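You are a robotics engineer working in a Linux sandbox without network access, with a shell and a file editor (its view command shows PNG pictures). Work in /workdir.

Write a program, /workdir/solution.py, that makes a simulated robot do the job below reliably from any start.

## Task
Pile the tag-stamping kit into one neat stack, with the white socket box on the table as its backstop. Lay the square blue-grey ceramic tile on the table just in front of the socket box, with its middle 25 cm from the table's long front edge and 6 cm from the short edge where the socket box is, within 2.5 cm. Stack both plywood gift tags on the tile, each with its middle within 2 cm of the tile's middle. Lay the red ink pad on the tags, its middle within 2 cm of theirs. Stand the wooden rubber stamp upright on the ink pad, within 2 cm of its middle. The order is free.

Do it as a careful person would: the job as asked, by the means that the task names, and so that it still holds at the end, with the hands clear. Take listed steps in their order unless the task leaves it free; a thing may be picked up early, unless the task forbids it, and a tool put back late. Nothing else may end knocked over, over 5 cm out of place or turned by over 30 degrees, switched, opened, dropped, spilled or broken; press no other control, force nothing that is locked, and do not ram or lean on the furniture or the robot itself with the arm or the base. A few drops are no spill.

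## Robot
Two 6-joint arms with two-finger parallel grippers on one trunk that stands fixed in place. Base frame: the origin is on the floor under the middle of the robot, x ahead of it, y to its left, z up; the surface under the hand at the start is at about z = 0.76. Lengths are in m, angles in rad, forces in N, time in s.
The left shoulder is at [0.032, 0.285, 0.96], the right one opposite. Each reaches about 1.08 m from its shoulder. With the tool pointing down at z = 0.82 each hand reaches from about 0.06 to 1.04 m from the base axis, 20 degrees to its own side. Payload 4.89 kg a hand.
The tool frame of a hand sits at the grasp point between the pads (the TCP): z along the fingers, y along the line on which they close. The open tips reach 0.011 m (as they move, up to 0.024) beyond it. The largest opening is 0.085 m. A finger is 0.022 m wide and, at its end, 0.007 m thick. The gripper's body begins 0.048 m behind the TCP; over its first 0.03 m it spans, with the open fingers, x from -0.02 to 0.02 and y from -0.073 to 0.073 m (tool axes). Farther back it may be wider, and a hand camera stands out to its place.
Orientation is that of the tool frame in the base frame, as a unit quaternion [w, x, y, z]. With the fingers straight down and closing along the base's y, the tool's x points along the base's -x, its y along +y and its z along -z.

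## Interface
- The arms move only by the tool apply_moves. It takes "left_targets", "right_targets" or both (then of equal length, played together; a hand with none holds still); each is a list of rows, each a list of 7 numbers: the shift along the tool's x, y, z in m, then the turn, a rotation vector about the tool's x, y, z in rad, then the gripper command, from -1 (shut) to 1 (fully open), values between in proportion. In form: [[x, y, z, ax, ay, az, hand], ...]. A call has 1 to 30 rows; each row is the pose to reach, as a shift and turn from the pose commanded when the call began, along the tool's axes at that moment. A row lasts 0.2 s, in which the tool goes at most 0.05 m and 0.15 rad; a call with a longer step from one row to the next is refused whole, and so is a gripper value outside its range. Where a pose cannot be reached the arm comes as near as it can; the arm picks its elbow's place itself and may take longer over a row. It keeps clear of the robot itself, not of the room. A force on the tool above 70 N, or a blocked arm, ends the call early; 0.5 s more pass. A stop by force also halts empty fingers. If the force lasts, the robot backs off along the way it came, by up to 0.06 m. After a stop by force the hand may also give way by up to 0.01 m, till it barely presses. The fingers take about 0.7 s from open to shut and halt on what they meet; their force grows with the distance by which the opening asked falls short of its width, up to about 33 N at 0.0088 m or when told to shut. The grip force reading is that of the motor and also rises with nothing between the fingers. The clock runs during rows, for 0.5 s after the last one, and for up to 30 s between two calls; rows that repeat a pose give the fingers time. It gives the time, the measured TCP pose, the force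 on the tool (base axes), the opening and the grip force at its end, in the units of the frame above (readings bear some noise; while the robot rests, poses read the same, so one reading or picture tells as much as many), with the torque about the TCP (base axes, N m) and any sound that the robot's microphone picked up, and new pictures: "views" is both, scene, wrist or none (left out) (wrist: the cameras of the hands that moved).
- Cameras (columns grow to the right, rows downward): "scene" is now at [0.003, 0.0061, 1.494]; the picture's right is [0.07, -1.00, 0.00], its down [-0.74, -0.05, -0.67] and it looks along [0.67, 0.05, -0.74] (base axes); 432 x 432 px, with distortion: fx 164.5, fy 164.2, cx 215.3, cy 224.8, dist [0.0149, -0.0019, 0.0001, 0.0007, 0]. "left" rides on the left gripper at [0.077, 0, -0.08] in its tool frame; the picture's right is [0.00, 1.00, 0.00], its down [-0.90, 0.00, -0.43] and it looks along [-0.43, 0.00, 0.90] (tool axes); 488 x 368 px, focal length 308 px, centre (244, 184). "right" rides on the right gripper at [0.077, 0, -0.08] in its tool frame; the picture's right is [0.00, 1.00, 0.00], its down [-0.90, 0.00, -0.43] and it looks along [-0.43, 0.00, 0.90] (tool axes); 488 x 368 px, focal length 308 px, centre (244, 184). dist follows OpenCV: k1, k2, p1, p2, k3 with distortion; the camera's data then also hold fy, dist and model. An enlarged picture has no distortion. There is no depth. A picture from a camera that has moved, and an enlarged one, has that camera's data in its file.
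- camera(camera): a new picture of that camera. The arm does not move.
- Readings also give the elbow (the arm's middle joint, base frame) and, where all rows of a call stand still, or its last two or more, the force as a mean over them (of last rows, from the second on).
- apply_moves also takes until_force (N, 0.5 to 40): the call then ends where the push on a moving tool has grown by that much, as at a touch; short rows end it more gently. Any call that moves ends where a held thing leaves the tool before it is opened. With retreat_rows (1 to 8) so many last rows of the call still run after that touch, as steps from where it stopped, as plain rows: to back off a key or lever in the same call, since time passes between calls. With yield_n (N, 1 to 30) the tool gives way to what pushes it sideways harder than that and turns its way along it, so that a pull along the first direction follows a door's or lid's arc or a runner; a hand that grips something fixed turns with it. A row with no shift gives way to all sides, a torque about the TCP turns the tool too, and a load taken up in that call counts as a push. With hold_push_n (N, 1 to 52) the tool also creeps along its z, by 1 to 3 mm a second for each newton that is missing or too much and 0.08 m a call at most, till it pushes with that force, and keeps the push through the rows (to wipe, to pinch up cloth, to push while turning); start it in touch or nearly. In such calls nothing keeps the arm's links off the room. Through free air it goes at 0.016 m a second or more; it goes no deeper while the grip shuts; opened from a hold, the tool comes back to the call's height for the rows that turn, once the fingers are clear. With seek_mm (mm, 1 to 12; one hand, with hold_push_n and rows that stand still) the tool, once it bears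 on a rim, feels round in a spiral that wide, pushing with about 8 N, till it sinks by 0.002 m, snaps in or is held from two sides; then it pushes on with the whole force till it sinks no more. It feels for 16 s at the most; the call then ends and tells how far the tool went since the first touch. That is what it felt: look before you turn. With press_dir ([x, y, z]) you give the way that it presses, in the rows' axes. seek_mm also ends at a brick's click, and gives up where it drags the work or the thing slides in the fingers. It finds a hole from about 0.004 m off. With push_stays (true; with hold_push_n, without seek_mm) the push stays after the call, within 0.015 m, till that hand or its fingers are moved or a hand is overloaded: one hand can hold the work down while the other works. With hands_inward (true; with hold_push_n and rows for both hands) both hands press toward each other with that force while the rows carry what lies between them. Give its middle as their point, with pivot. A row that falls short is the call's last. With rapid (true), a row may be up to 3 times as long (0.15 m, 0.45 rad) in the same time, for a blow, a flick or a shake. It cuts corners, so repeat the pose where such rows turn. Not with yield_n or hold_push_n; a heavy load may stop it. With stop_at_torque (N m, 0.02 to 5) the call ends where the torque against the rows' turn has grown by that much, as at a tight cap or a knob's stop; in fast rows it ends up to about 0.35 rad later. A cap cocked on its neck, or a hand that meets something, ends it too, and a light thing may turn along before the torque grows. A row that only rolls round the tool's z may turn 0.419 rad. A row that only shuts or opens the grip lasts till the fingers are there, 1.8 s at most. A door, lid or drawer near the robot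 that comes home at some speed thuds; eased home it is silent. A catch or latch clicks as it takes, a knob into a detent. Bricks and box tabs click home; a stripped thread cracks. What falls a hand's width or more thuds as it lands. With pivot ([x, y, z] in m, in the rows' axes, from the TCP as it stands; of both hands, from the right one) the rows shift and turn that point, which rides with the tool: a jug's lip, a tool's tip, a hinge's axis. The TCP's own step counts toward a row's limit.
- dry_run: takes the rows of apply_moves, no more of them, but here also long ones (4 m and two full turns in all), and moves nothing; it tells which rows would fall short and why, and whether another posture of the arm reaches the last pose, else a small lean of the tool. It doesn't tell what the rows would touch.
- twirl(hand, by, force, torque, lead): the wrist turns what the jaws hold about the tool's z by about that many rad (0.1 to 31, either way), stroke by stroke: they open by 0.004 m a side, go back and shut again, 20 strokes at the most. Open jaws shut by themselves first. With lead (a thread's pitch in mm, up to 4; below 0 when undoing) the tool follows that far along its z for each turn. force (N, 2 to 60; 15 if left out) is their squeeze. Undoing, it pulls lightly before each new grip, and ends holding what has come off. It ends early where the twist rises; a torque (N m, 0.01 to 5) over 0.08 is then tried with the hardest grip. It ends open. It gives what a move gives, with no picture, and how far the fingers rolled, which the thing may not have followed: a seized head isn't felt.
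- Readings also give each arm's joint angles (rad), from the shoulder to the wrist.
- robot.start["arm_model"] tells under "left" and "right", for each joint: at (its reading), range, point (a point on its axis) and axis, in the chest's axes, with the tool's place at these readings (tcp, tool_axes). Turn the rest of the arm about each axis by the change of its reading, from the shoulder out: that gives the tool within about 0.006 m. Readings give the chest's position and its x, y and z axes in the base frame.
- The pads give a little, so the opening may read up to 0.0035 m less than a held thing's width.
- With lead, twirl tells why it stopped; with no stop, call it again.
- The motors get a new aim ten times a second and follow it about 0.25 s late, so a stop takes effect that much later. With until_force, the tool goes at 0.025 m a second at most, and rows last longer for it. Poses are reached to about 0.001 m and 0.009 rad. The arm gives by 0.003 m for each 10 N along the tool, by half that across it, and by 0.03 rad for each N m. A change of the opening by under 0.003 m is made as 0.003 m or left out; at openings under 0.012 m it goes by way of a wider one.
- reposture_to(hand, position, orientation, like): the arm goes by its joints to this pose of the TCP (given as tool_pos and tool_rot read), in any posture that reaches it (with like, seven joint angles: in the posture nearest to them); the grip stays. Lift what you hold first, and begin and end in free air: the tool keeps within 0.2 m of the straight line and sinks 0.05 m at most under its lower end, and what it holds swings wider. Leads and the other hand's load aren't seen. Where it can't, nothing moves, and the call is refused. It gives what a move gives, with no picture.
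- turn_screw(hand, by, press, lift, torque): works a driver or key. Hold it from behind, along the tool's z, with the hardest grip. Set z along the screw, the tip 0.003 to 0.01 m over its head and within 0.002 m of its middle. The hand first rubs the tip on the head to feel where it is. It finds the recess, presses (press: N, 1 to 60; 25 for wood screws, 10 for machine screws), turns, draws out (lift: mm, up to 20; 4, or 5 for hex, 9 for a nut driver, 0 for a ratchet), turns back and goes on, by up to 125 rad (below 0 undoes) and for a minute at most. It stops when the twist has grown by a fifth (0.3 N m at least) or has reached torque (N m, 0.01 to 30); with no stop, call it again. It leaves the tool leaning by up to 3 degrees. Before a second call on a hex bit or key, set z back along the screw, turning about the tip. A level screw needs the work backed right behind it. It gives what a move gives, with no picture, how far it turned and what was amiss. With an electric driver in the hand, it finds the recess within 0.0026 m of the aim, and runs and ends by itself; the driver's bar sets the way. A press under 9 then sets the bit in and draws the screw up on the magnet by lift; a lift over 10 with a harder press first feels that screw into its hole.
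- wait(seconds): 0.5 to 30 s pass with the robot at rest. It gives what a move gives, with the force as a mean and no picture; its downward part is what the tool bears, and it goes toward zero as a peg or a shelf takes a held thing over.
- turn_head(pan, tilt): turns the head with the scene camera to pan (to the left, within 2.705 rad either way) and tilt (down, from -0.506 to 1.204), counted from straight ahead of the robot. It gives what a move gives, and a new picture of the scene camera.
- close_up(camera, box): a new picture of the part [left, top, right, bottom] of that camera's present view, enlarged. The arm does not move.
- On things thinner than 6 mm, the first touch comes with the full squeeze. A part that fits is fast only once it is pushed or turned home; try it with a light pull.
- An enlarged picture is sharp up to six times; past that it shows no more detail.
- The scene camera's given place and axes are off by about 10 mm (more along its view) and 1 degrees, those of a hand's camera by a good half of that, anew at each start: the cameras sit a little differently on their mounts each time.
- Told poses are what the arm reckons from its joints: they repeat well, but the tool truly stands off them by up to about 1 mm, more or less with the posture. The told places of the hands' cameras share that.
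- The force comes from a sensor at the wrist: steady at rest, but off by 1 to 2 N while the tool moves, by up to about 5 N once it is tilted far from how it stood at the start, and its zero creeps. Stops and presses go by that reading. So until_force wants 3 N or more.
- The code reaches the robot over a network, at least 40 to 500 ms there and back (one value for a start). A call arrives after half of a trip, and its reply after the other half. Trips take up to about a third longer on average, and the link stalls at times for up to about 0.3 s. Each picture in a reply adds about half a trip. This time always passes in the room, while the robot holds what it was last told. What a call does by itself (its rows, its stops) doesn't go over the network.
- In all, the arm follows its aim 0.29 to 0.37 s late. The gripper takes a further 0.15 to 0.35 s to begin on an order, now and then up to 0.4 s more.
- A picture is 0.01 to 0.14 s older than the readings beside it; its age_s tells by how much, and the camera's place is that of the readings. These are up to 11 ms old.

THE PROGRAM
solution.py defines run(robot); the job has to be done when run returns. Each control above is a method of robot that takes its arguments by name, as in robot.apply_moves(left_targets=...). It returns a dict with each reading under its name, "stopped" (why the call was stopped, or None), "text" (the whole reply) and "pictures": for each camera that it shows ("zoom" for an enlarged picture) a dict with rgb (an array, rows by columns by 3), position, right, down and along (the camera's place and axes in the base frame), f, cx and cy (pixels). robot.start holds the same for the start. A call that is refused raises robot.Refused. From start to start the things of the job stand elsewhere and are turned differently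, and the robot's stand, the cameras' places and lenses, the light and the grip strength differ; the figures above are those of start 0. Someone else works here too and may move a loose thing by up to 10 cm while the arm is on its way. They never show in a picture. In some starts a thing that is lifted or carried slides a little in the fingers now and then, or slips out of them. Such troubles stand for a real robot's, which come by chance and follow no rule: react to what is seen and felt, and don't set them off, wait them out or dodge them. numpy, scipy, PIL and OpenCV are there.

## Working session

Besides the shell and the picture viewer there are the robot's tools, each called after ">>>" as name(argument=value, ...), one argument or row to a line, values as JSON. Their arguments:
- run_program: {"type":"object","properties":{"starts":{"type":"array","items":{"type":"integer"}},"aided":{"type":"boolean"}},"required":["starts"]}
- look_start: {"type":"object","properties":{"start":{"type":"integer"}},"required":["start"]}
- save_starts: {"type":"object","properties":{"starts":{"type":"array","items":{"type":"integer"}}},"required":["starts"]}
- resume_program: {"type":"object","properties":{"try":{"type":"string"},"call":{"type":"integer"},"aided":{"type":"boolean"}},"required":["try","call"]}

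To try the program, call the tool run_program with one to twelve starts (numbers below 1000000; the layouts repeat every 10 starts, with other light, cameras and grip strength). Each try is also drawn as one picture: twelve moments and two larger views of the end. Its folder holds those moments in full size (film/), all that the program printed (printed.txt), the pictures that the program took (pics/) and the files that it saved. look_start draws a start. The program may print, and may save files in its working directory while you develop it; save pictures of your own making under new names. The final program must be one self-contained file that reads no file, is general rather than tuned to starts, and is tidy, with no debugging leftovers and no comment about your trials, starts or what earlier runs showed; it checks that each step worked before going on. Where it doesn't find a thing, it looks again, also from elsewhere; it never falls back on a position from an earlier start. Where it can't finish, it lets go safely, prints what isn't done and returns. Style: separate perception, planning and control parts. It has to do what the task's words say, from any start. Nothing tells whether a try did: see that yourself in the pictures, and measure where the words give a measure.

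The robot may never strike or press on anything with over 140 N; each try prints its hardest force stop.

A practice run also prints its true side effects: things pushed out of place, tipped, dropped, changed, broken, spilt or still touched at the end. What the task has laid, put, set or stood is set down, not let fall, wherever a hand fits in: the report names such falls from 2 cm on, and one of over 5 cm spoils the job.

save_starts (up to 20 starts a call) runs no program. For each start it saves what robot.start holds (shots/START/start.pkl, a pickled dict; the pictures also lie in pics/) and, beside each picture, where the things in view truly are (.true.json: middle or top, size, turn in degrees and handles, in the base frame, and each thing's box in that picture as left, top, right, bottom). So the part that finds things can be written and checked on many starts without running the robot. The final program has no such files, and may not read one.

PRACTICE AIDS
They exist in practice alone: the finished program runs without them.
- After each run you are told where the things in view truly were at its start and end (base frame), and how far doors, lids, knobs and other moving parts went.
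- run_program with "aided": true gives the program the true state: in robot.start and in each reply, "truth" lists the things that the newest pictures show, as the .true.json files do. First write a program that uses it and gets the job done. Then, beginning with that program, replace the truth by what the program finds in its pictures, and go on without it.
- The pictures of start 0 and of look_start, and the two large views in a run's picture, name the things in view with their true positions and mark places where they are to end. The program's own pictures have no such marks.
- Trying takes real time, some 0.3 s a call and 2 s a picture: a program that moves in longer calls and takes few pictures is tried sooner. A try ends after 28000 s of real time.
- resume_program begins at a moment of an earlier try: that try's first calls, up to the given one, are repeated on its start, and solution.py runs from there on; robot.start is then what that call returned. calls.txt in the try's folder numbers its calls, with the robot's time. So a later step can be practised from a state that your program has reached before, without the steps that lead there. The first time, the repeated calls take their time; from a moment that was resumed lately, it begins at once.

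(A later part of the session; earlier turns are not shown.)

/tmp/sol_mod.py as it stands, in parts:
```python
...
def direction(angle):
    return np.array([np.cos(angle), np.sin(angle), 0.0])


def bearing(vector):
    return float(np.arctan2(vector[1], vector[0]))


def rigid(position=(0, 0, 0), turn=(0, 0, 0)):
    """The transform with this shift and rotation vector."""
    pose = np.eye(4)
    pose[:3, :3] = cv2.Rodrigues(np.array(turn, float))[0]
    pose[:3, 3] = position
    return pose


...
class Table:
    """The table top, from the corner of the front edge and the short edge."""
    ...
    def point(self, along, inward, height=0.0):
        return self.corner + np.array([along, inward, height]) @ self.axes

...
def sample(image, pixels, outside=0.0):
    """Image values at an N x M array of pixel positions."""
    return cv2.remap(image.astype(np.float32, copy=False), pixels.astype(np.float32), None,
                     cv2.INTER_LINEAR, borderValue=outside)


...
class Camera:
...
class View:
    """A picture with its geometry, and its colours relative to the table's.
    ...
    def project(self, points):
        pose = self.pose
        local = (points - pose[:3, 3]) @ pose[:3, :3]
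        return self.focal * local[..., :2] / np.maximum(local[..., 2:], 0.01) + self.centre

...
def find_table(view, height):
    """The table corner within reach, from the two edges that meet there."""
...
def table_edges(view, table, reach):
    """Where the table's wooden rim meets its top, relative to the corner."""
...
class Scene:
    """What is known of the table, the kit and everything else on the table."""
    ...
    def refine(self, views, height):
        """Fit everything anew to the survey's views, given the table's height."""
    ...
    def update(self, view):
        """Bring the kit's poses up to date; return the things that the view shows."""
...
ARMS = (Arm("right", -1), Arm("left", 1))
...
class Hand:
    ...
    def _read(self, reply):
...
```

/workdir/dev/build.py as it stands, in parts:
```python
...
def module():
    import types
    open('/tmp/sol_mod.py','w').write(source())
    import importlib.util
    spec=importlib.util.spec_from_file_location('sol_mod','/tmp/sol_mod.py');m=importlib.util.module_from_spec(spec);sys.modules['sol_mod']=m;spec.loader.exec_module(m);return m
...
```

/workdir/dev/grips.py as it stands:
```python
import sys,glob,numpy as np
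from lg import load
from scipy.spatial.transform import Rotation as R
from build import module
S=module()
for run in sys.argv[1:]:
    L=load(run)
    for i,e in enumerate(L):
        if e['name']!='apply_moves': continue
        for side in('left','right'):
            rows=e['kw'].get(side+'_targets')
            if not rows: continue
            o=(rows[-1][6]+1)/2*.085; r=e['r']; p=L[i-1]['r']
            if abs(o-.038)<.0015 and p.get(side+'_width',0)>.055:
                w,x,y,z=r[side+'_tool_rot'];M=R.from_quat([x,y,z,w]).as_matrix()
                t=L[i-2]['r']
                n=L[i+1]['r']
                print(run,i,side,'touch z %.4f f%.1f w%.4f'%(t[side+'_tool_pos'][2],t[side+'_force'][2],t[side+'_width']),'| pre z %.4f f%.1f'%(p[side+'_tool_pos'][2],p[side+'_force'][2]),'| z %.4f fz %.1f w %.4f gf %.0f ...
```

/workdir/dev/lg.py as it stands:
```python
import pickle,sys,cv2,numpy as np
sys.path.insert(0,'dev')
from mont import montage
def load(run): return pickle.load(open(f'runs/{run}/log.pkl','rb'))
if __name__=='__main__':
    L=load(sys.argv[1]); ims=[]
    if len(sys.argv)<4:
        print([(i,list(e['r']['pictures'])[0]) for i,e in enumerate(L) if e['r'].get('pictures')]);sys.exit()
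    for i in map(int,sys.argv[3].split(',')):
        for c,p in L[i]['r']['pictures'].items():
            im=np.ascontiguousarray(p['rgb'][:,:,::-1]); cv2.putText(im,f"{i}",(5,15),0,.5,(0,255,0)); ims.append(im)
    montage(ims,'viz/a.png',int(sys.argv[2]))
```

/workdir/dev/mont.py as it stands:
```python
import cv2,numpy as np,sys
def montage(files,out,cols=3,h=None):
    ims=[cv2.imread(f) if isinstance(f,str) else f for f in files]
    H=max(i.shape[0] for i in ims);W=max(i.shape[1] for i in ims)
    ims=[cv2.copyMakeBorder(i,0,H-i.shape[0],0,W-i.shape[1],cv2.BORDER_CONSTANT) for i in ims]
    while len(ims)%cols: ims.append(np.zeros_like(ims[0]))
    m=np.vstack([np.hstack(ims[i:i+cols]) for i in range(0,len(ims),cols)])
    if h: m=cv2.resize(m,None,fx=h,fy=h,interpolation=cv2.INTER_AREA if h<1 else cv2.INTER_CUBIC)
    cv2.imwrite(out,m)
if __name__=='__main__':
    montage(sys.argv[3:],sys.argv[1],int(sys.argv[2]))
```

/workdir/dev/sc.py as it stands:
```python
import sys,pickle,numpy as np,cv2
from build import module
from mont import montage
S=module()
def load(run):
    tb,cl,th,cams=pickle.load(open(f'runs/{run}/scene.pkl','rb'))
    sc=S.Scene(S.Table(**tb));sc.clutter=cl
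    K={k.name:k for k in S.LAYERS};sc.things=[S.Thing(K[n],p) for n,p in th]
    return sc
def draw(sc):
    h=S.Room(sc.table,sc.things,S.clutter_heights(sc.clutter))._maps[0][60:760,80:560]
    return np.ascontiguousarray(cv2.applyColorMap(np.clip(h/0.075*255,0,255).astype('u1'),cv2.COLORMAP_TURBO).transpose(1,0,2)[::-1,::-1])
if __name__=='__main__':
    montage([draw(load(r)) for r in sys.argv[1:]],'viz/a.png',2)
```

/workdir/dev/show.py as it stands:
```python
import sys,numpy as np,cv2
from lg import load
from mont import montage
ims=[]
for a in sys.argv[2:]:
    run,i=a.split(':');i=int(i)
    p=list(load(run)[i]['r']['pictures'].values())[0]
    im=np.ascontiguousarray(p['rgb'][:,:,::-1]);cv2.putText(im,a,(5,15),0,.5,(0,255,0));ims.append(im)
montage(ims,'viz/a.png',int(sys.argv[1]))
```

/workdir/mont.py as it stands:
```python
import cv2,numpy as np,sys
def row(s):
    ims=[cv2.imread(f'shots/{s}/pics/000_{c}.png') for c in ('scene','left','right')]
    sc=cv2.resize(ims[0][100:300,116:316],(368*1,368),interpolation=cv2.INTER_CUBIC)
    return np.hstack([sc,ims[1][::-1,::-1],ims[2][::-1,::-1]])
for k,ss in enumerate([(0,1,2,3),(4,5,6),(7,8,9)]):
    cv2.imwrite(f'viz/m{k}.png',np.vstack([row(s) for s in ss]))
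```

View /workdir/viz/a.png

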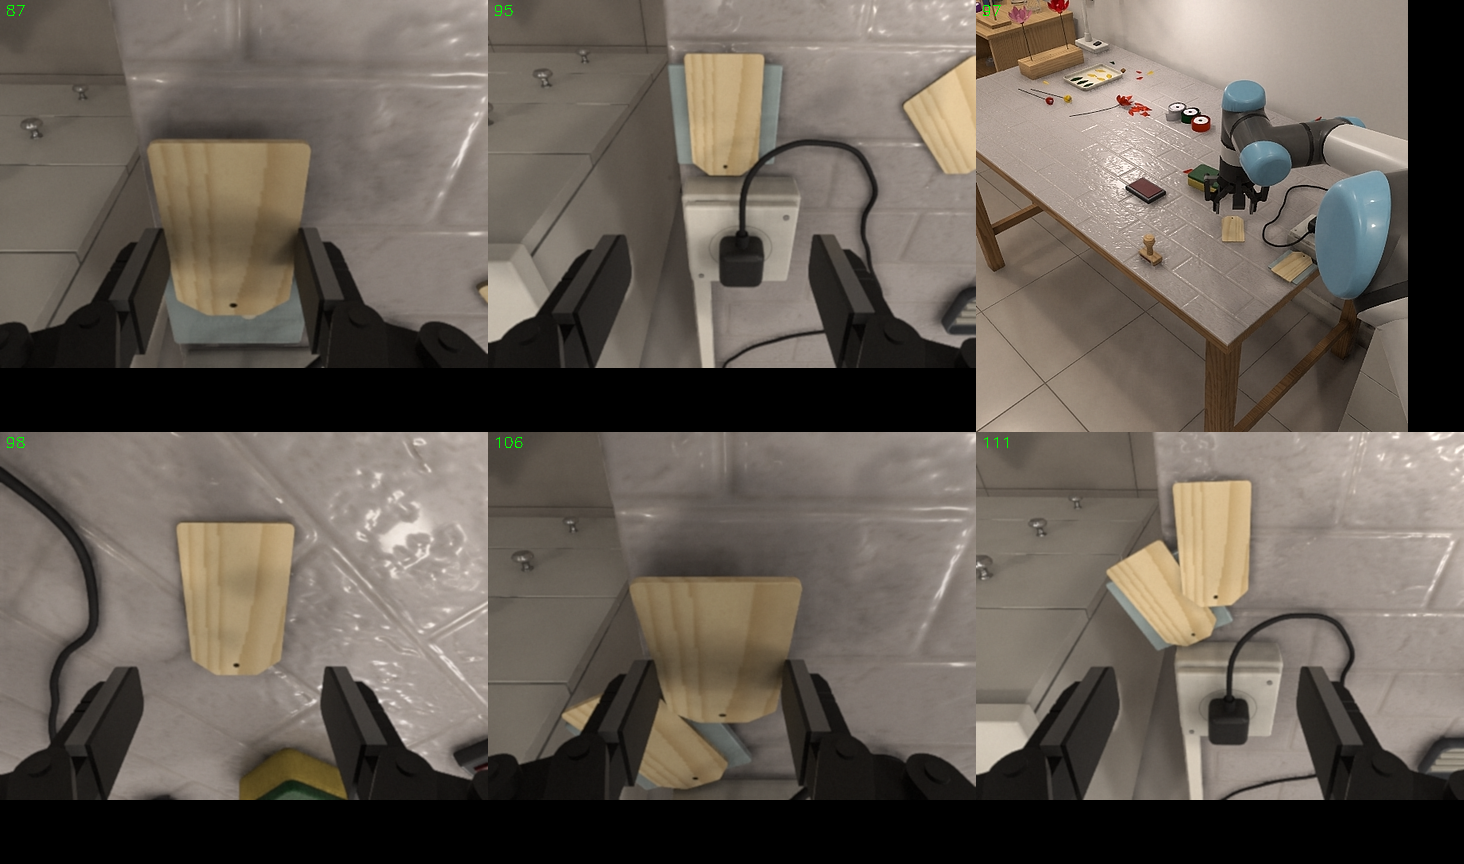

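```bash
cd /workdir && ls runs | tr '\n' ' '; for r in runs/010* runs/011* runs/012*; do echo $r; grep -v '^$' $r/printed.txt | head -12 | cut -c1-200; done; python3 dev/grips.py $(ls runs | grep -E '^00[89]') | awk '{print $NF}' | grep -cE 'FAIL|slip'; python3 dev/grips.py $(ls runs | grep -E '^00[89]') | wc -l; python3 dev/grips.py $(ls runs | grep -E '^00[89]') | grep -E 'FAIL|slip'; cat dev/build.py
```

```text
002_start1 003_start0 004_start0 004_start3 004_start5 004_start7 005_start9 006_start5 007_start5 008_start0 008_start2 008_start4 008_start6 009_start1 009_start3 009_start5 009_start7 009_start8 009_start9 010_start8 011_start8 012_start4 012_start8 013_start20 013_start21 013_start22 013_start23 013_start24 013_start25 013_start26 013_start27 013_start28 013_start29 runs/010_start8
0.012 0 ['l0 the jaws stopped at 0.', 'l5 the jaws stopped at 0.', 'l5 the jaws stopped at 0.', 'l10 ok gf44 fz-1 w50.0', 'l15 ok gf44 fz0 w50.0', 'l20 ok gf44 fz1 w50.0']
0.005 0 ['l0 ok gf25 fz-0 w50.0', 'l5 the jaws stopped at 0.', 'l5 the jaws stopped at 0.', 'l10 ok gf26 fz2 w50.0', 'l15 ok gf29 fz-0 w50.0', 'l20 ok gf28 fz-0 w50.0']
0.005 0.001 ['l0 the load slipped out o', 'l5 the jaws stopped at 0.', 'l5 ok gf26 fz2 w50.0', 'l10 ok gf28 fz2 w50.0', 'l15 ok gf28 fz2 w50.0', 'l20 ok gf28 fz2 w50.0']
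0.003 0.001 ['l0 ok gf17 fz2 w50.0', 'l5 the load slipped out o', 'l5 ok gf17 fz2 w50.0', 'l10 the load slipped out o', 'l15 ok gf17 fz2 w50.0', 'l20 ok gf17 fz2 w50.0']
runs/011_start8
fast 0 2 BAD w45.1 z3.6 fz5.1 fy-0.9 g0 d3.5 0.761 0
fast 0 -2 OK  w50.4 z0.6 fz0.7 fy-0.4 g29 d0.0 0.762 0
fast 5 2 OK  w50.0 z0.7 fz0.1 fy-0.6 g29 d1.4 0.762 0
fast 5 -2 BAD w44.7 z3.5 fz4.9 fy-0.9 g0 d0.0 0.761 0
fast 0 0 OK  w50.0 z0.9 fz0.1 fy-0.6 g28 d1.4 0.762 0
fast 5 0 OK  w50.0 z0.5 fz0.8 fy-0.3 g28 d0.0 0.761 0
steps 0 2 OK  w52.1 z0.5 fz-0.6 fy0.3 g0 | w50.0 z0.6 fz-0.3 fy0.2 g16 | w50.0 z0.7 fz-0.4 fy0.2 g25 d2.8 0.762 0
steps 0 -2 OK  w52.1 z0.5 fz-0.6 fy-0.6 g0 | w50.0 z0.6 fz-0.6 fy-0.3 g17 | w50.0 z0.6 fz-0.9 fy-0.3 g25 d-0.7 0.762 0
steps 5 2 OK  w52.1 z0.7 fz0.3 fy0.2 g0 | w50.0 z0.8 fz0.0 fy-0.4 g17 | w50.0 z0.8 fz0.0 fy-0.5 g25 d2.1 0.762 0
steps 5 -2 BAD w52.1 z0.9 fz0.5 fy-0.5 g1 | w45.6 z3.4 fz4.7 fy-1.2 g1 | w45.6 z3.4 fz4.9 fy-1.1 g1 d-2.1 0.761 0
steps 0 0 BAD w52.5 z0.6 fz-0.8 fy-0.7 g0 | w45.6 z3.5 fz4.3 fy0.2 g4 | w45.6 z3.5 fz4.3 fy0.2 g3 d-1.5 0.762 2
steps 5 0 OK  w51.7 z0.1 fz0.0 fy-0.6 g0 | w50.0 z0.7 fz0.1 fy-0.4 g17 | w50.0 z0.7 fz-0.1 fy-0.3 g25 d0.7 0.762 0
runs/012_start4
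0.006 0.001 0 ['nger2', 'nger-2', 'nger0', 'nger-1', 'nger1', 'nger-3', 'nger3', 'nger-2', 'nger0', 'nger2']
0.006 0.001 10 ['ok', 'ok', 'ok', 'ok', 'ok', 'ok', 'ok', 'ok', 'ok', 'ok']
0.006 0.001 18 ['ok', 'ok', 'ok', 'ok', 'ok', 'ok', 'ok', 'ok', 'ok', 'ok']
0.012 0.001 10 ['ok', 'ok', 'ok', 'ok', 'ok', 'ok', 'ok', 'ok', 'ok', 'ok']
runs/012_start8
0.006 0.001 0 ['ok', 'ok', 'load0', 'ok', 'ok', 'ok', 'load3', 'ok', 'load0', 'ok']
0.006 0.001 10 ['ok', 'ok', 'ok', 'ok', 'ok', 'ok', 'ok', 'ok', 'ok', 'load2']
0.006 0.001 18 ['ok', 'ok', 'ok', 'ok', 'ok', 'ok', 'load3', 'ok', 'ok', 'ok']
0.012 0.001 10 ['ok', 'ok', 'ok', 'ok', 'ok', 'ok', 'ok', 'ok', 'ok', 'ok']
5
29
008_start0 88 right touch z 0.7770 f1.0 w0.0680 | pre z 0.7808 f0.2 | z 0.7814 fz 1.3 w 0.0500 gf 33 roll 0.006 lean -0.00 slip
008_start6 46 right touch z 0.7761 f1.4 w0.0677 | pre z 0.7803 f0.3 | z 0.7837 fz 8.1 w 0.0384 gf 1 roll -0.009 lean -0.00 FAIL
009_start8 74 right touch z 0.7783 f0.8 w0.0680 | pre z 0.7824 f-0.5 | z 0.7865 fz 2.1 w 0.0380 gf 0 roll 0.003 lean -0.09 FAIL
009_start8 85 right touch z 0.7780 f0.4 w0.0680 | pre z 0.7820 f-0.9 | z 0.7864 fz 1.2 w 0.0380 gf 0 roll -0.011 lean -0.08 FAIL
009_start8 117 right touch z 0.7769 f0.5 w0.0689 | pre z 0.7811 f-0.7 | z 0.7814 fz 0.2 w 0.0500 gf 44 roll 0.003 lean 0.00 slip
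import glob,sys
def source(): return ''.join(open(f).read() for f in sorted(glob.glob('/workdir/src/*.py')))
def module():
    import types
    open('/tmp/sol_mod.py','w').write(source())
    import importlib.util
    spec=importlib.util.spec_from_file_location('sol_mod','/tmp/sol_mod.py');m=importlib.util.module_from_spec(spec);sys.modules['sol_mod']=m;spec.loader.exec_module(m);return m
if __name__=='__main__':
    s=source().rstrip()+'\n'
    for extra in sys.argv[1:]: s+='\n\n'+open(f'/workdir/dev/{extra}.py').read()
    open('/workdir/solution.py','w').write(s)
```

```bash
cd /workdir && python3 - <<'E'
import sys;sys.path.insert(0,'dev')
from lg import load
L=load('013_start26')
rows=L[105]['kw']['right_targets']
open('dev/e6.py','w').write('''ROWS=%r
def run(robot):
    h=Hand(robot,ARMS[0]);T0=h.tool.copy()
    for k,r in enumerate(ROWS):
        ch=np.linalg.inv(h.tool)@T0@rigid(r[:3],r[3:6])
        rep=robot.apply_moves(right_targets=[np.r_[ch[:3,3],Rotation.from_matrix(ch[:3,:3]).as_rotvec(),r[6]].tolist()],views='wrist');h._read(rep)
        print(k,rep['right_force'],[(t['name'][-3:],np.round(t['centre'],3).tolist(),t['yaw'],t.get('tilt')) for t in rep['truth'] if 'tag' in t['name'] or 'tile' in t['name']])
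'''%([[round(x,5) for x in r] for r in rows],))
E
python3 dev/build.py e6; sed -n 100,107p runs/013_start26/calls.txt | cut -c1-120
```

```text
100 209.2 s camera
101 211.1 s apply_moves
102 213.5 s apply_moves
103 214.6 s apply_moves
104 216.6 s apply_moves
105 220.1 s apply_moves
106 220.3 s camera
107 221.9 s apply_moves
```

>>> resume_program(
  try="013_start26",
  call=104,
  aided=true,
)

```text
start 26: the program ran to its end; ended at 231 s after 13 calls; force stops 0; side effects: none; picture: runs/014_start26/film.png
truly, at the start (base frame, m): drip tile middle [0.822, 0.013, 0.763], turned -135.0 degrees; craft table top top [1.319, 0.166, 0.76], turned -135.0 degrees; plywood gift tag middle [0.733, -0.104, 0.761], turned -135.0 degrees; plywood gift tag middle [0.688, -0.074, 0.761], turned -135.0 degrees; ink pad middle [1.022, 0.126, 0.767], turned -135.0 degrees; rubber stamp middle [0.779, 0.098, 0.792], turned -135.0 degrees; glue gun plug middle [0.827, -0.262, 0.803], turned -135.0 degrees; glue gun cord middle [0.979, -0.313, 0.768]
truly, at the end (base frame, m): drip tile middle [0.751, -0.203, 0.763], turned -135.0 degrees; craft table top top [1.319, 0.166, 0.76], turned -135.0 degrees; plywood gift tag middle [0.862, -0.085, 0.761], turned 174.0 degrees; plywood gift tag middle [0.751, -0.203, 0.767], turned 135.0 degrees; ink pad middle [1.022, 0.126, 0.767], turned -135.0 degrees; rubber stamp middle [0.779, 0.098, 0.792], turned -135.0 degrees; glue gun cord middle [0.978, -0.313, 0.768]; sponge middle [1.051, -0.033, 0.776]; glue stick tray middle [1.136, -0.139, 0.768], turned -135.0 degrees
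0 [-0.9, 0.0, -0.3] [('ile', [0.751, -0.203, 0.763], -135.0, 0), ('tag', [0.877, -0.086, 0.776], 178.0, 0), ('tag', [0.751, -0.203, 0.767], 135.0, 0)]
1 [-0.5, -0.2, 0.2] [('ile', [0.751, -0.203, 0.763], -135.0, 0), ('tag', [0.862, -0.085, 0.761], 174.0, 0), ('tag', [0.751, -0.203, 0.767], 135.0, 0)]
2 [-0.6, -0.2, 0.2] [('ile', [0.751, -0.203, 0.763], -135.0, 0), ('tag', [0.862, -0.085, 0.761], 174.0, 0), ('tag', [0.751, -0.203, 0.767], 135.0, 0)]
3 [-0.3, 0.2, 0.2] [('ile', [0.751, -0.203, 0.763], -135.0, 0), ('tag', [0.862, -0.085, 0.761], 174.0, 0), ('tag', [0.751, -0.203, 0.767], 135.0, 0)]
4 [-0.2, -0.3, 0.2] [('ile', [0.751, -0.203, 0.763], -135.0, 0), ('tag', [0.862, -0.085, 0.761], 174.0, 0), ('tag', [0.751, -0.203, 0.767], 135.0, 0)]
5 [-0.4, 0.1, 0.1] [('ile', [0.751, -0.203, 0.763], -135.0, 0), ('tag', [0.862, -0.085, 0.761], 174.0, 0), ('tag', [0.751, -0.203, 0.767], 135.0, 0)]
6 [-0.5, 0.0, 0.2] [('ile', [0.751, -0.203, 0.763], -135.0, 0), ('tag', [0.862, -0.085, 0.761], 174.0, 0), ('tag', [0.751, -0.203, 0.767], 135.0, 0)]
7 [-0.6, -0.2, -0.1] [('ile', [0.751, -0.203, 0.763], -135.0, 0), ('tag', [0.862, -0.085, 0.761], 174.0, 0), ('tag', [0.751, -0.203, 0.767], 135.0, 0)]
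8 [-0.9, -0.5, 0.4] [('ile', [0.751, -0.203, 0.763], -135.0, 0), ('tag', [0.862, -0.085, 0.761], 174.0, 0), ('tag', [0.751, -0.203, 0.767], 135.0, 0)]
9 [-0.7, 0.2, 0.2] [('ile', [0.751, -0.203, 0.763], -135.0, 0), ('tag', [0.862, -0.085, 0.761], 174.0, 0), ('tag', [0.751, -0.203, 0.767], 135.0, 0)]
10 [-1.2, 0.1, 0.1] [('ile', [0.751, -0.203, 0.763], -135.0, 0), ('tag', [0.862, -0.085, 0.761], 174.0, 0), ('tag', [0.751, -0.203, 0.767], 135.0, 0)]
11 [-0.4, -0.4, 0.5] [('ile', [0.751, -0.203, 0.763], -135.0, 0), ('tag', [0.862, -0.085, 0.761], 174.0, 0), ('tag', [0.751, -0.203, 0.767], 135.0, 0)]
12 [-1.0, -0.2, 0.2] [('ile', [0.751, -0.203, 0.763], -135.0, 0), ('tag', [0.862, -0.085, 0.761], 174.0, 0), ('tag', [0.751, -0.203, 0.767], 135.0, 0)]
```

```bash
cd /workdir && cat > dev/t_survey.py <<'E'
"""Replay the survey from a log."""
import sys,pickle,time,numpy as np,cv2
from multiprocessing import Pool
from build import module
from mont import montage
from lg import load
S=module()
from scipy.spatial.transform import Rotation as R
nm={'tile':'drip tile','gift tag':'plywood gift tag','ink pad':'ink pad','stamp':'rubber stamp'}
def errs(things,T):
    out=[]
    for t in things:
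        c=[x for x in T if x['name']==nm[t.kind.name]]
        x=min(c,key=lambda x:np.linalg.norm(x['centre']-t.middle))
        out.append(np.linalg.norm((t.middle-x['centre'])[:2])*1000)
    return np.round(out,1)
def pics(L):
    state={}
    for i,e in enumerate(L[:40]):
        r=e['r'];state.update({k:v for k,v in r.items() if k.startswith(('left_','right_'))})
        if not r.get('pictures') or i==0 or 'scene' in r['pictures']: continue
        (name,p),=r['pictures'].items()
        if name=='zoom': yield i,'scene',p,None
        else:
            w,x,y,z=state[name+'_tool_rot'];tool=S.rigid(state[name+'_tool_pos'],R.from_quat([x,y,z,w]).as_rotvec())
            yield i,name,p,(tool,state[name+'_width'])
def survey(run,height=None):
    L=load(run);P=list(pics(L))[:11]
    cams={c:S.Camera(np.eye(4)) for c in('scene','left','right')}
    table=S.find_table(S.View(P[0][2],cams['scene']),.76)
    T=[t for e in L[:27] for t in e['r'].get('truth') or []];tb=[t for t in T if 'table' in t['name']][0]
    C=np.array(tb['top'])-np.array([.7+.385,.7-.385,0])*.70711
    A=np.array([[1,1,0],[1,-1,0],[0,0,2**.5]])/2**.5;G=C+np.array([.06,.25,0])@A
    def e(t): return '%s %.1f'%((A@(t.point(*S.GOAL)-G)*1000).round(1),np.degrees(S.bearing(t.along))-45)
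    out='%s coarse %s'%(run,e(table))
    views=[S.View(p,cams[c],table,h) for i,c,p,h in P[1:]]
    sc=S.Scene(table);sc.survey(views,views[0]);out+=' | survey %s'%e(sc.table)
    sc.refine(views,height or .76);out+=' | refined %s %s'%(e(sc.table),errs(sc.things,T))
    return out,sc,views,[p[2]['rgb'] for p in P[1:]]
def one(run): return survey(run)[0]
if __name__=='__main__':
    if sys.argv[1]=='draw':
        out,sc,views,rgbs=survey(sys.argv[2]);print(out);ims=[]
        for v,rgb in zip(views,rgbs):
            e=S.table_edges(v,sc.table,.003)
            if e is None: continue
            im=cv2.resize(np.ascontiguousarray(rgb[...,::-1]),None,fx=2,fy=2,interpolation=cv2.INTER_CUBIC)
            for run,l in((sc.table.along,.8),(sc.table.inward,.3)):
                for p in v.project(sc.table.corner+np.arange(0,l,.02)[:,None]*run): cv2.circle(im,tuple((p*2+.5).round().astype(int)),1,(0,255,0),-1)
            for p in e.pixels: cv2.circle(im,tuple((p*2+.5).round().astype(int)),1,(0,0,255),-1)
            print(len(e.points),e.visible,e.found);ims.append(im)
        montage(ims,'viz/a.png',2)
    else:
        with Pool(2) as p:
            for o in p.imap(one,sys.argv[1:]): print(o)
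E
OMP_NUM_THREADS=1 python3 dev/t_survey.py $(ls runs | grep -E '^0(08|09|13)'); python3 dev/t_survey.py draw 013_start26
```

```text
008_start0 coarse [ 1.8 11.6  0. ] -0.0 | survey [-0.7 -0.6  1.8] 0.0 | refined [-0.6 -0.9  0. ] -0.0 [0.6 0.6 2.4 1.2 1. ]
008_start2 coarse [19.2 -2.1  0. ] 1.5 | survey [-1.2 -1.   0.8] 0.0 | refined [-0.9 -0.8  0. ] 0.0 [1.1 0.2 1.  2.6 0.6]
008_start4 coarse [11.6  3.4  0. ] -0.0 | survey [-1.4  0.2 -0.1] 0.0 | refined [0.7 0.1 0. ] 0.0 [0.6 0.8 0.4 0.6 2.1]
008_start6 coarse [-28.   22.6   0. ] -1.5 | survey [-0.5 -0.8  0.3] 0.1 | refined [-0.5 -0.8  0. ] 0.1 [0.  0.4 0.3 2.8 0.2]
009_start1 coarse [15.4 16.1  0. ] -0.0 | survey [-0.5  0.5  0.1] -0.0 | refined [-0.6  0.5  0. ] -0.1 [1.1 1.  0.9 1.6 0.5]
009_start3 coarse [ -6.4 -26.6   0. ] -0.0 | survey [-0.6 -1.3 -0.4] 0.1 | refined [-0.7 -1.4  0. ] 0.1 [0.8 0.7 0.8 0.9 1.5]
009_start5 coarse [19.8 16.1  0. ] -0.0 | survey [-1.2 -1.3  1.2] 0.1 | refined [-1.3 -1.4  0. ] 0.1 [1.1 0.8 1.4 2.  0.9]
009_start7 coarse [ 3.4 -7.9  0. ] -0.0 | survey [0.  0.2 1.2] -0.1 | refined [-0.1  0.1  0. ] -0.1 [2.  1.5 0.6 1.6 1.8]
009_start8 coarse [ 3.4 -1.9  0. ] -0.0 | survey [-0.3  0.4  0.4] 0.2 | refined [-0.3  0.4  0. ] 0.2 [0.7 0.5 0.7 0.9 0.1]
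009_start9 coarse [-10.3  35.1   0. ] -1.5 | survey [0.3 0.1 1.1] 0.3 | refined [ 0.1 -0.1  0. ] 0.2 [0.9 1.1 0.4 2.6 0.4]
013_start20 coarse [-4.2 -0.4  0. ] -0.0 | survey [-2.1 -1.5  1.2] 0.2 | refined [-2.3 -1.7  0. ] 0.1 [1.3 1.8 3.1 2.2 0.8]
013_start21 coarse [ 9.4 16.1  0. ] -0.0 | survey [-2.  -1.1  0.5] 0.1 | refined [-1.7 -1.   0. ] 0.1 [1.2 2.1 1.8 0.8 1.4]
013_start22 coarse [11.6  0.3  0. ] -0.0 | survey [-1.1 -0.9  0.3] 0.0 | refined [ 0.4 -0.8  0. ] 0.0 [1.2 0.3 1.4 2.9 0.6]
013_start23 coarse [-6.4 -8.6  0. ] -0.0 | survey [-0.7 -1.8  0.6] -0.2 | refined [-0.8 -1.9  0. ] -0.2 [1.4 0.7 0.9 0.1 1. ]
013_start24 coarse [2.6 1.4 0. ] 1.5 | survey [ 0.7  0.6 -0.1] 0.2 | refined [0.7 0.6 0. ] 0.2 [0.2 0.8 0.9 0.2 1.3]
013_start25 coarse [13.8 10.1  0. ] -0.0 | survey [-1.1 -1.4  0.9] 0.1 | refined [-0.7 -1.3  0. ] 0.1 [0.9 0.5 1.  2.1 1. ]
013_start26 coarse [23.6 27.4  0. ] -0.0 | survey [-4.3  2.8  1.7] 0.7 | refined [-8.4  3.1  0. ] 0.7 [1.7 3.4 3.4 1.1 1.6]
013_start27 coarse [ 184.7 -218.     0. ] -88.5 | survey [-0.1  0.1  0.2] 0.2 | refined [-0.2 -0.2  0. ] 0.1 [1.6 1.6 0.6 2.7 1.6]
013_start28 coarse [15.4  4.1  0. ] -0.0 | survey [ 0.7  0.6 -0.6] -0.1 | refined [0.6 0.5 0. ] -0.1 [1.7 1.5 1.6 1.9 1.4]
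013_start29 coarse [ 3.1 19.4  0. ] 1.5 | survey [0.5 0.2 0.3] 0.0 | refined [0.9 0.4 0. ] 0.3 [0.7 1.4 0.5 2.9 0.4]
013_start26 coarse [23.6 27.4  0. ] -0.0 | survey [-4.3  2.8  1.7] 0.7 | refined [-8.4  3.1  0. ] 0.7 [1.7 3.4 3.4 1.1 1.6]
108 1.0 1.0
0 0.0 0.0
99 0.9814814814814815 0.9339622641509434
```

View /workdir/viz/a.png

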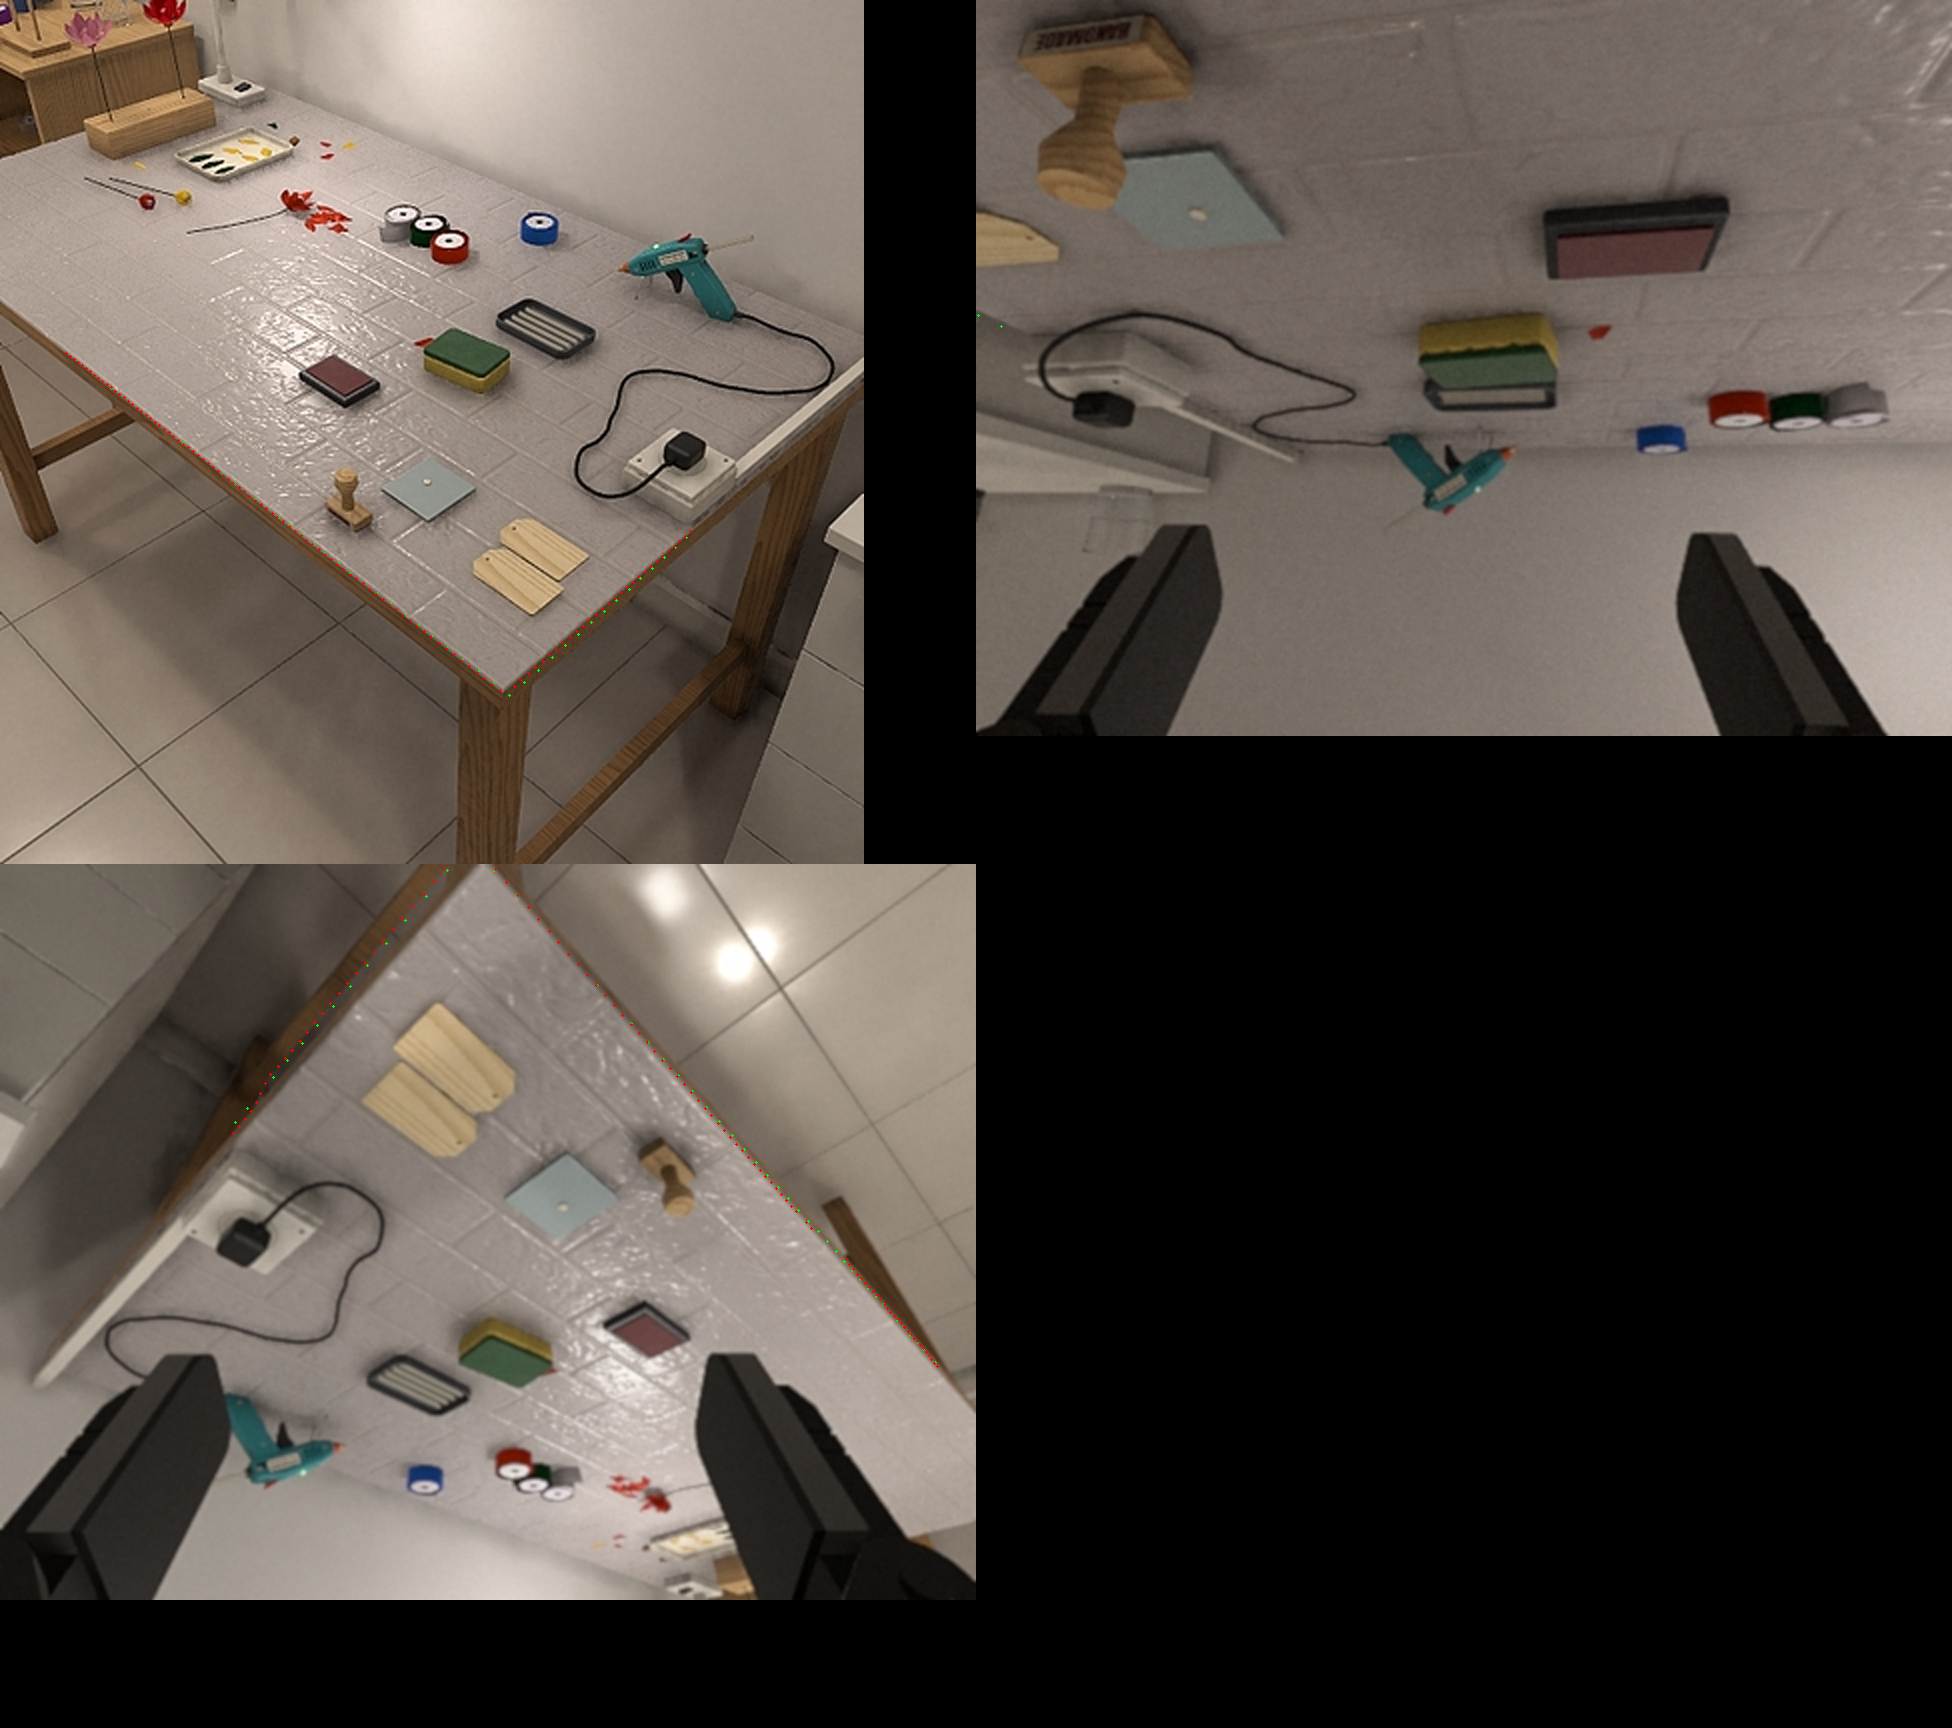

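```bash
cd /workdir && cat > /tmp/prof.py <<'E'
import sys;sys.path.insert(0,'dev')
from t_survey import *
import matplotlib
E
python3 /tmp/prof.py 2>&1 | tail -1
cat > /tmp/prof.py <<'E'
import sys;sys.path.insert(0,'dev')
from t_survey import *
from sc import load as loadsc
from t_track import cams
runs=sys.argv[1:]
W,H=150,90
rows=[]
for run in runs:
    L=load(run);P=list(pics(L))[1:11];C=cams(run)
    tb=next(t for e in L for t in e['r'].get('truth') or [] if 'table' in t['name'])
    c=np.array(tb['top'])-np.array([.7+.385,.7-.385,0])*.70711
    T=S.Table(c,S.direction(np.pi/4),S.direction(-np.pi/4))
    row=[]
    for k,edge in ((0,0),(0,1),(5,0),(5,1),(2,0),(4,0),(6,0),(6,1),(7,0),(7,1),(8,0),(8,1)):
        i,n,p,h=P[k];v=S.View(p,C[n],T,h)
        run_,inw,l=((T.along,T.inward,.6),(T.inward,T.along,.28))[edge]
        s=np.arange(-.02,.0201,.0005)
        pts=c+np.arange(.02,l,.005)[:,None,None]*run_+s[None,:,None]*inw
        px=v.project(pts);ok=S.sample(v.fingers,px,1).max(1)<.5
        im=np.full((H,W,3),255,'u1');cv2.line(im,(W//2,0),(W//2,H),(200,200,200));cv2.line(im,(0,H//3),(W,H//3),(200,200,200));cv2.rectangle(im,(0,0),(W-1,H-1),(0,0,0))
        if ok.sum()>5:
            r,g,b=cv2.split(np.log(cv2.GaussianBlur(p['rgb'].astype('f4'),(0,0),.7)+4))
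            for ch,col,gain in((r-g,(0,0,255),100),(b-g,(255,0,0),100),(g,(0,150,0),50)):
                pr=S.sample(ch,px)[ok];pr=np.median(pr-np.median(pr[:,-15:],axis=1,keepdims=True),0)
                cv2.polylines(im,[np.c_[np.linspace(0,W,len(s)),H/3-pr*gain].astype('i4')],False,col,1,cv2.LINE_AA)
        cv2.putText(im,f'{run[-2:]} v{k} e{edge}',(3,12),0,.35,(0,0,0));row.append(im)
    rows.append(np.hstack(row))
cv2.imwrite('viz/b.png',np.vstack(rows))
E
python3 /tmp/prof.py $(ls runs | grep -E '^013') 008_start0 008_start6; python3 dev/show.py 2 013_start27:4 013_start26:4
```

```text
ModuleNotFoundError: No module named 'matplotlib'
```

View /workdir/viz/b.png

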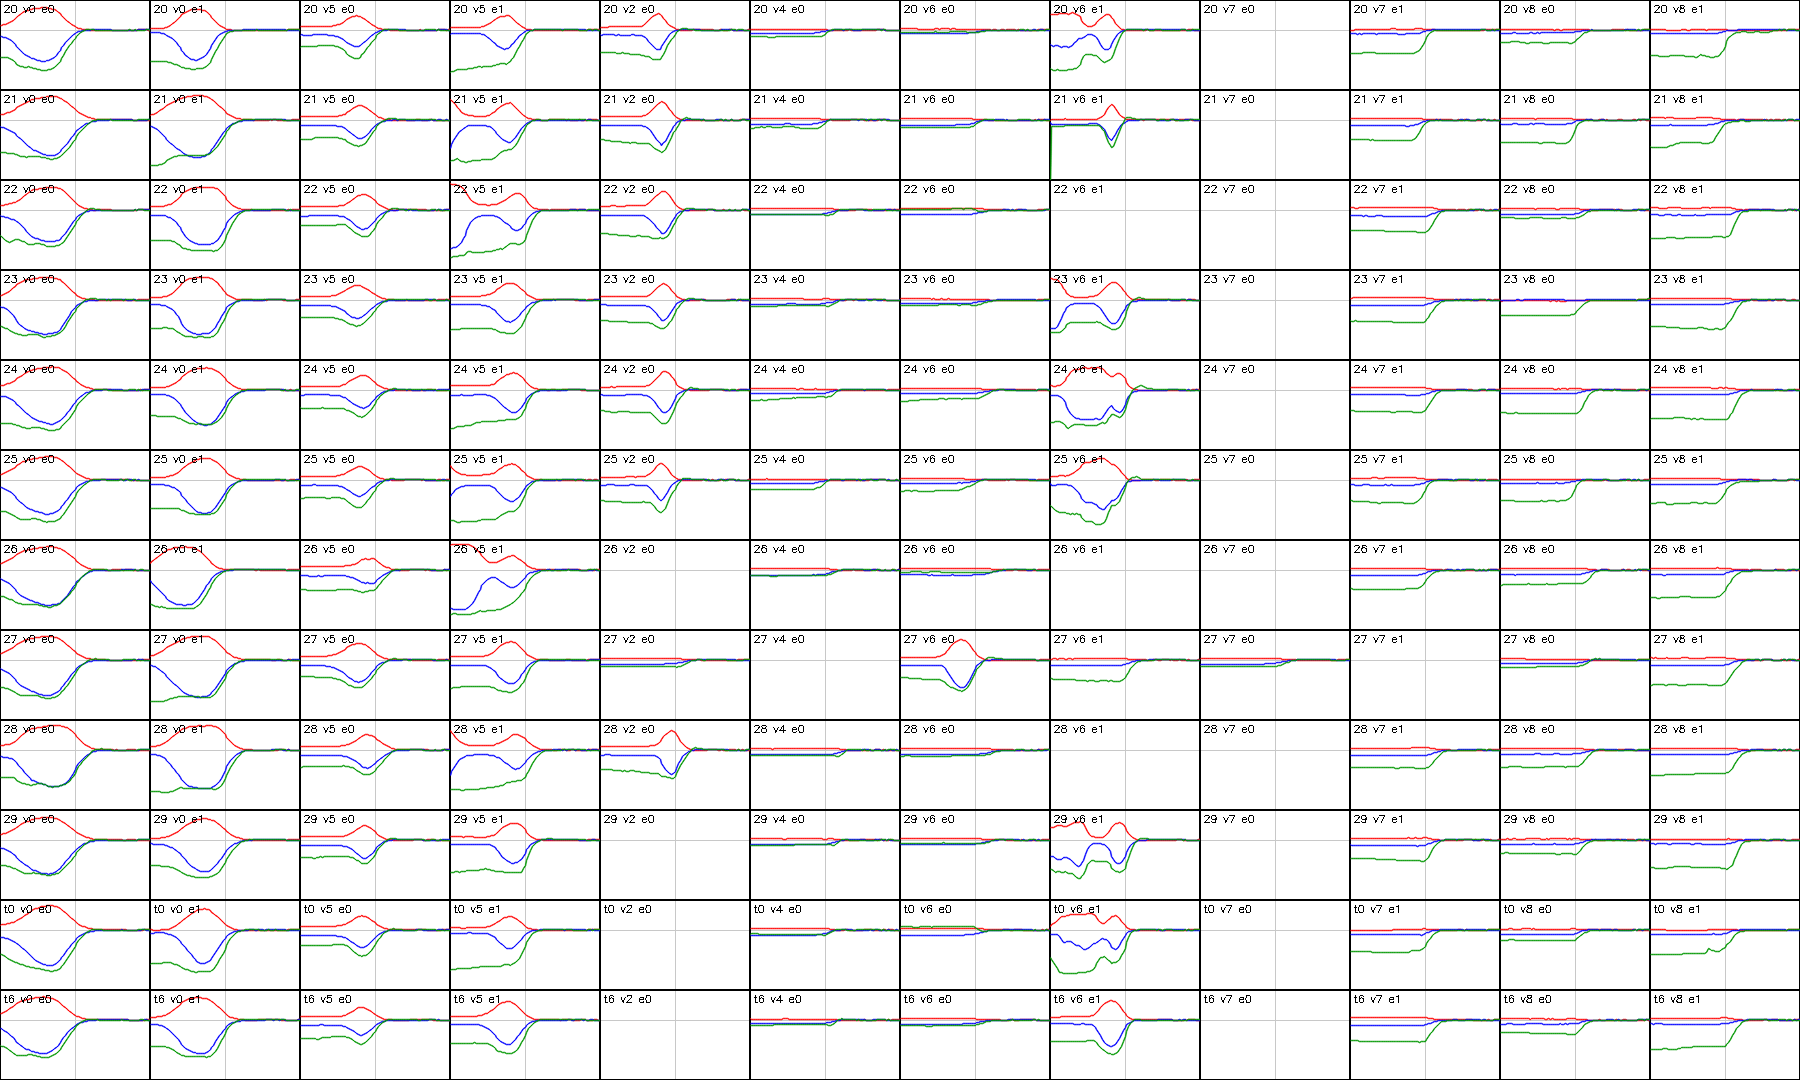

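View /workdir/viz/a.png

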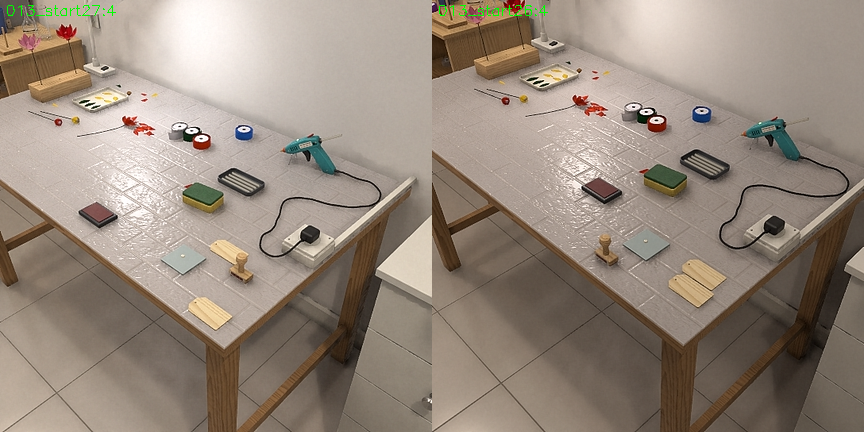

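```bash
cd /workdir && cp -r src /tmp/src_v2 && cat > /tmp/ls.py <<'E'
import sys;sys.path.insert(0,'dev')
from t_survey import *
import os
for run in [r for r in sorted(os.listdir('runs')) if r[:3] in('008','009','013')]:
    L=load(run);P=list(pics(L))
    cam=S.Camera(np.eye(4))
    t=S.find_table(S.View(P[0][2],cam),.76)
    k=max(i for i in range(P[0][0]) if 'scene' in (L[i]['r'].get('pictures') or {}))
    v=S.View(L[k]['r']['pictures']['scene'],cam)
    out=[]
    for a,b in((t.along,t.inward),(t.inward,t.along)):
        pts=t.corner+np.arange(.85,1.3,.01)[:,None,None]*a+np.arange(-.08,.05,.005)[:,None]*b
        out.append(S.sample(v.maps['rim'],v.project(pts)).max(1).mean())
    print(run,round(np.degrees(S.bearing(t.along))),np.round(out,2))
E
python3 /tmp/ls.py
```

```text
008_start0 45 [0.7  0.03]
008_start2 46 [0.67 0.  ]
008_start4 45 [0.79 0.01]
008_start6 43 [0.61 0.03]
009_start1 45 [0.77 0.02]
009_start3 45 [0.76 0.  ]
009_start5 45 [0.83 0.  ]
009_start7 45 [0.67 0.02]
009_start8 45 [0.67 0.01]
009_start9 43 [0.71 0.03]
013_start20 45 [0.69 0.02]
013_start21 45 [0.71 0.01]
013_start22 45 [0.73 0.  ]
013_start23 45 [0.76 0.01]
013_start24 46 [0.68 0.03]
013_start25 45 [0.74 0.02]
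013_start26 45 [0.75 0.01]
013_start27 -44 [0.01 0.59]
013_start28 45 [0.8  0.01]
013_start29 46 [0.64 0.01]
```

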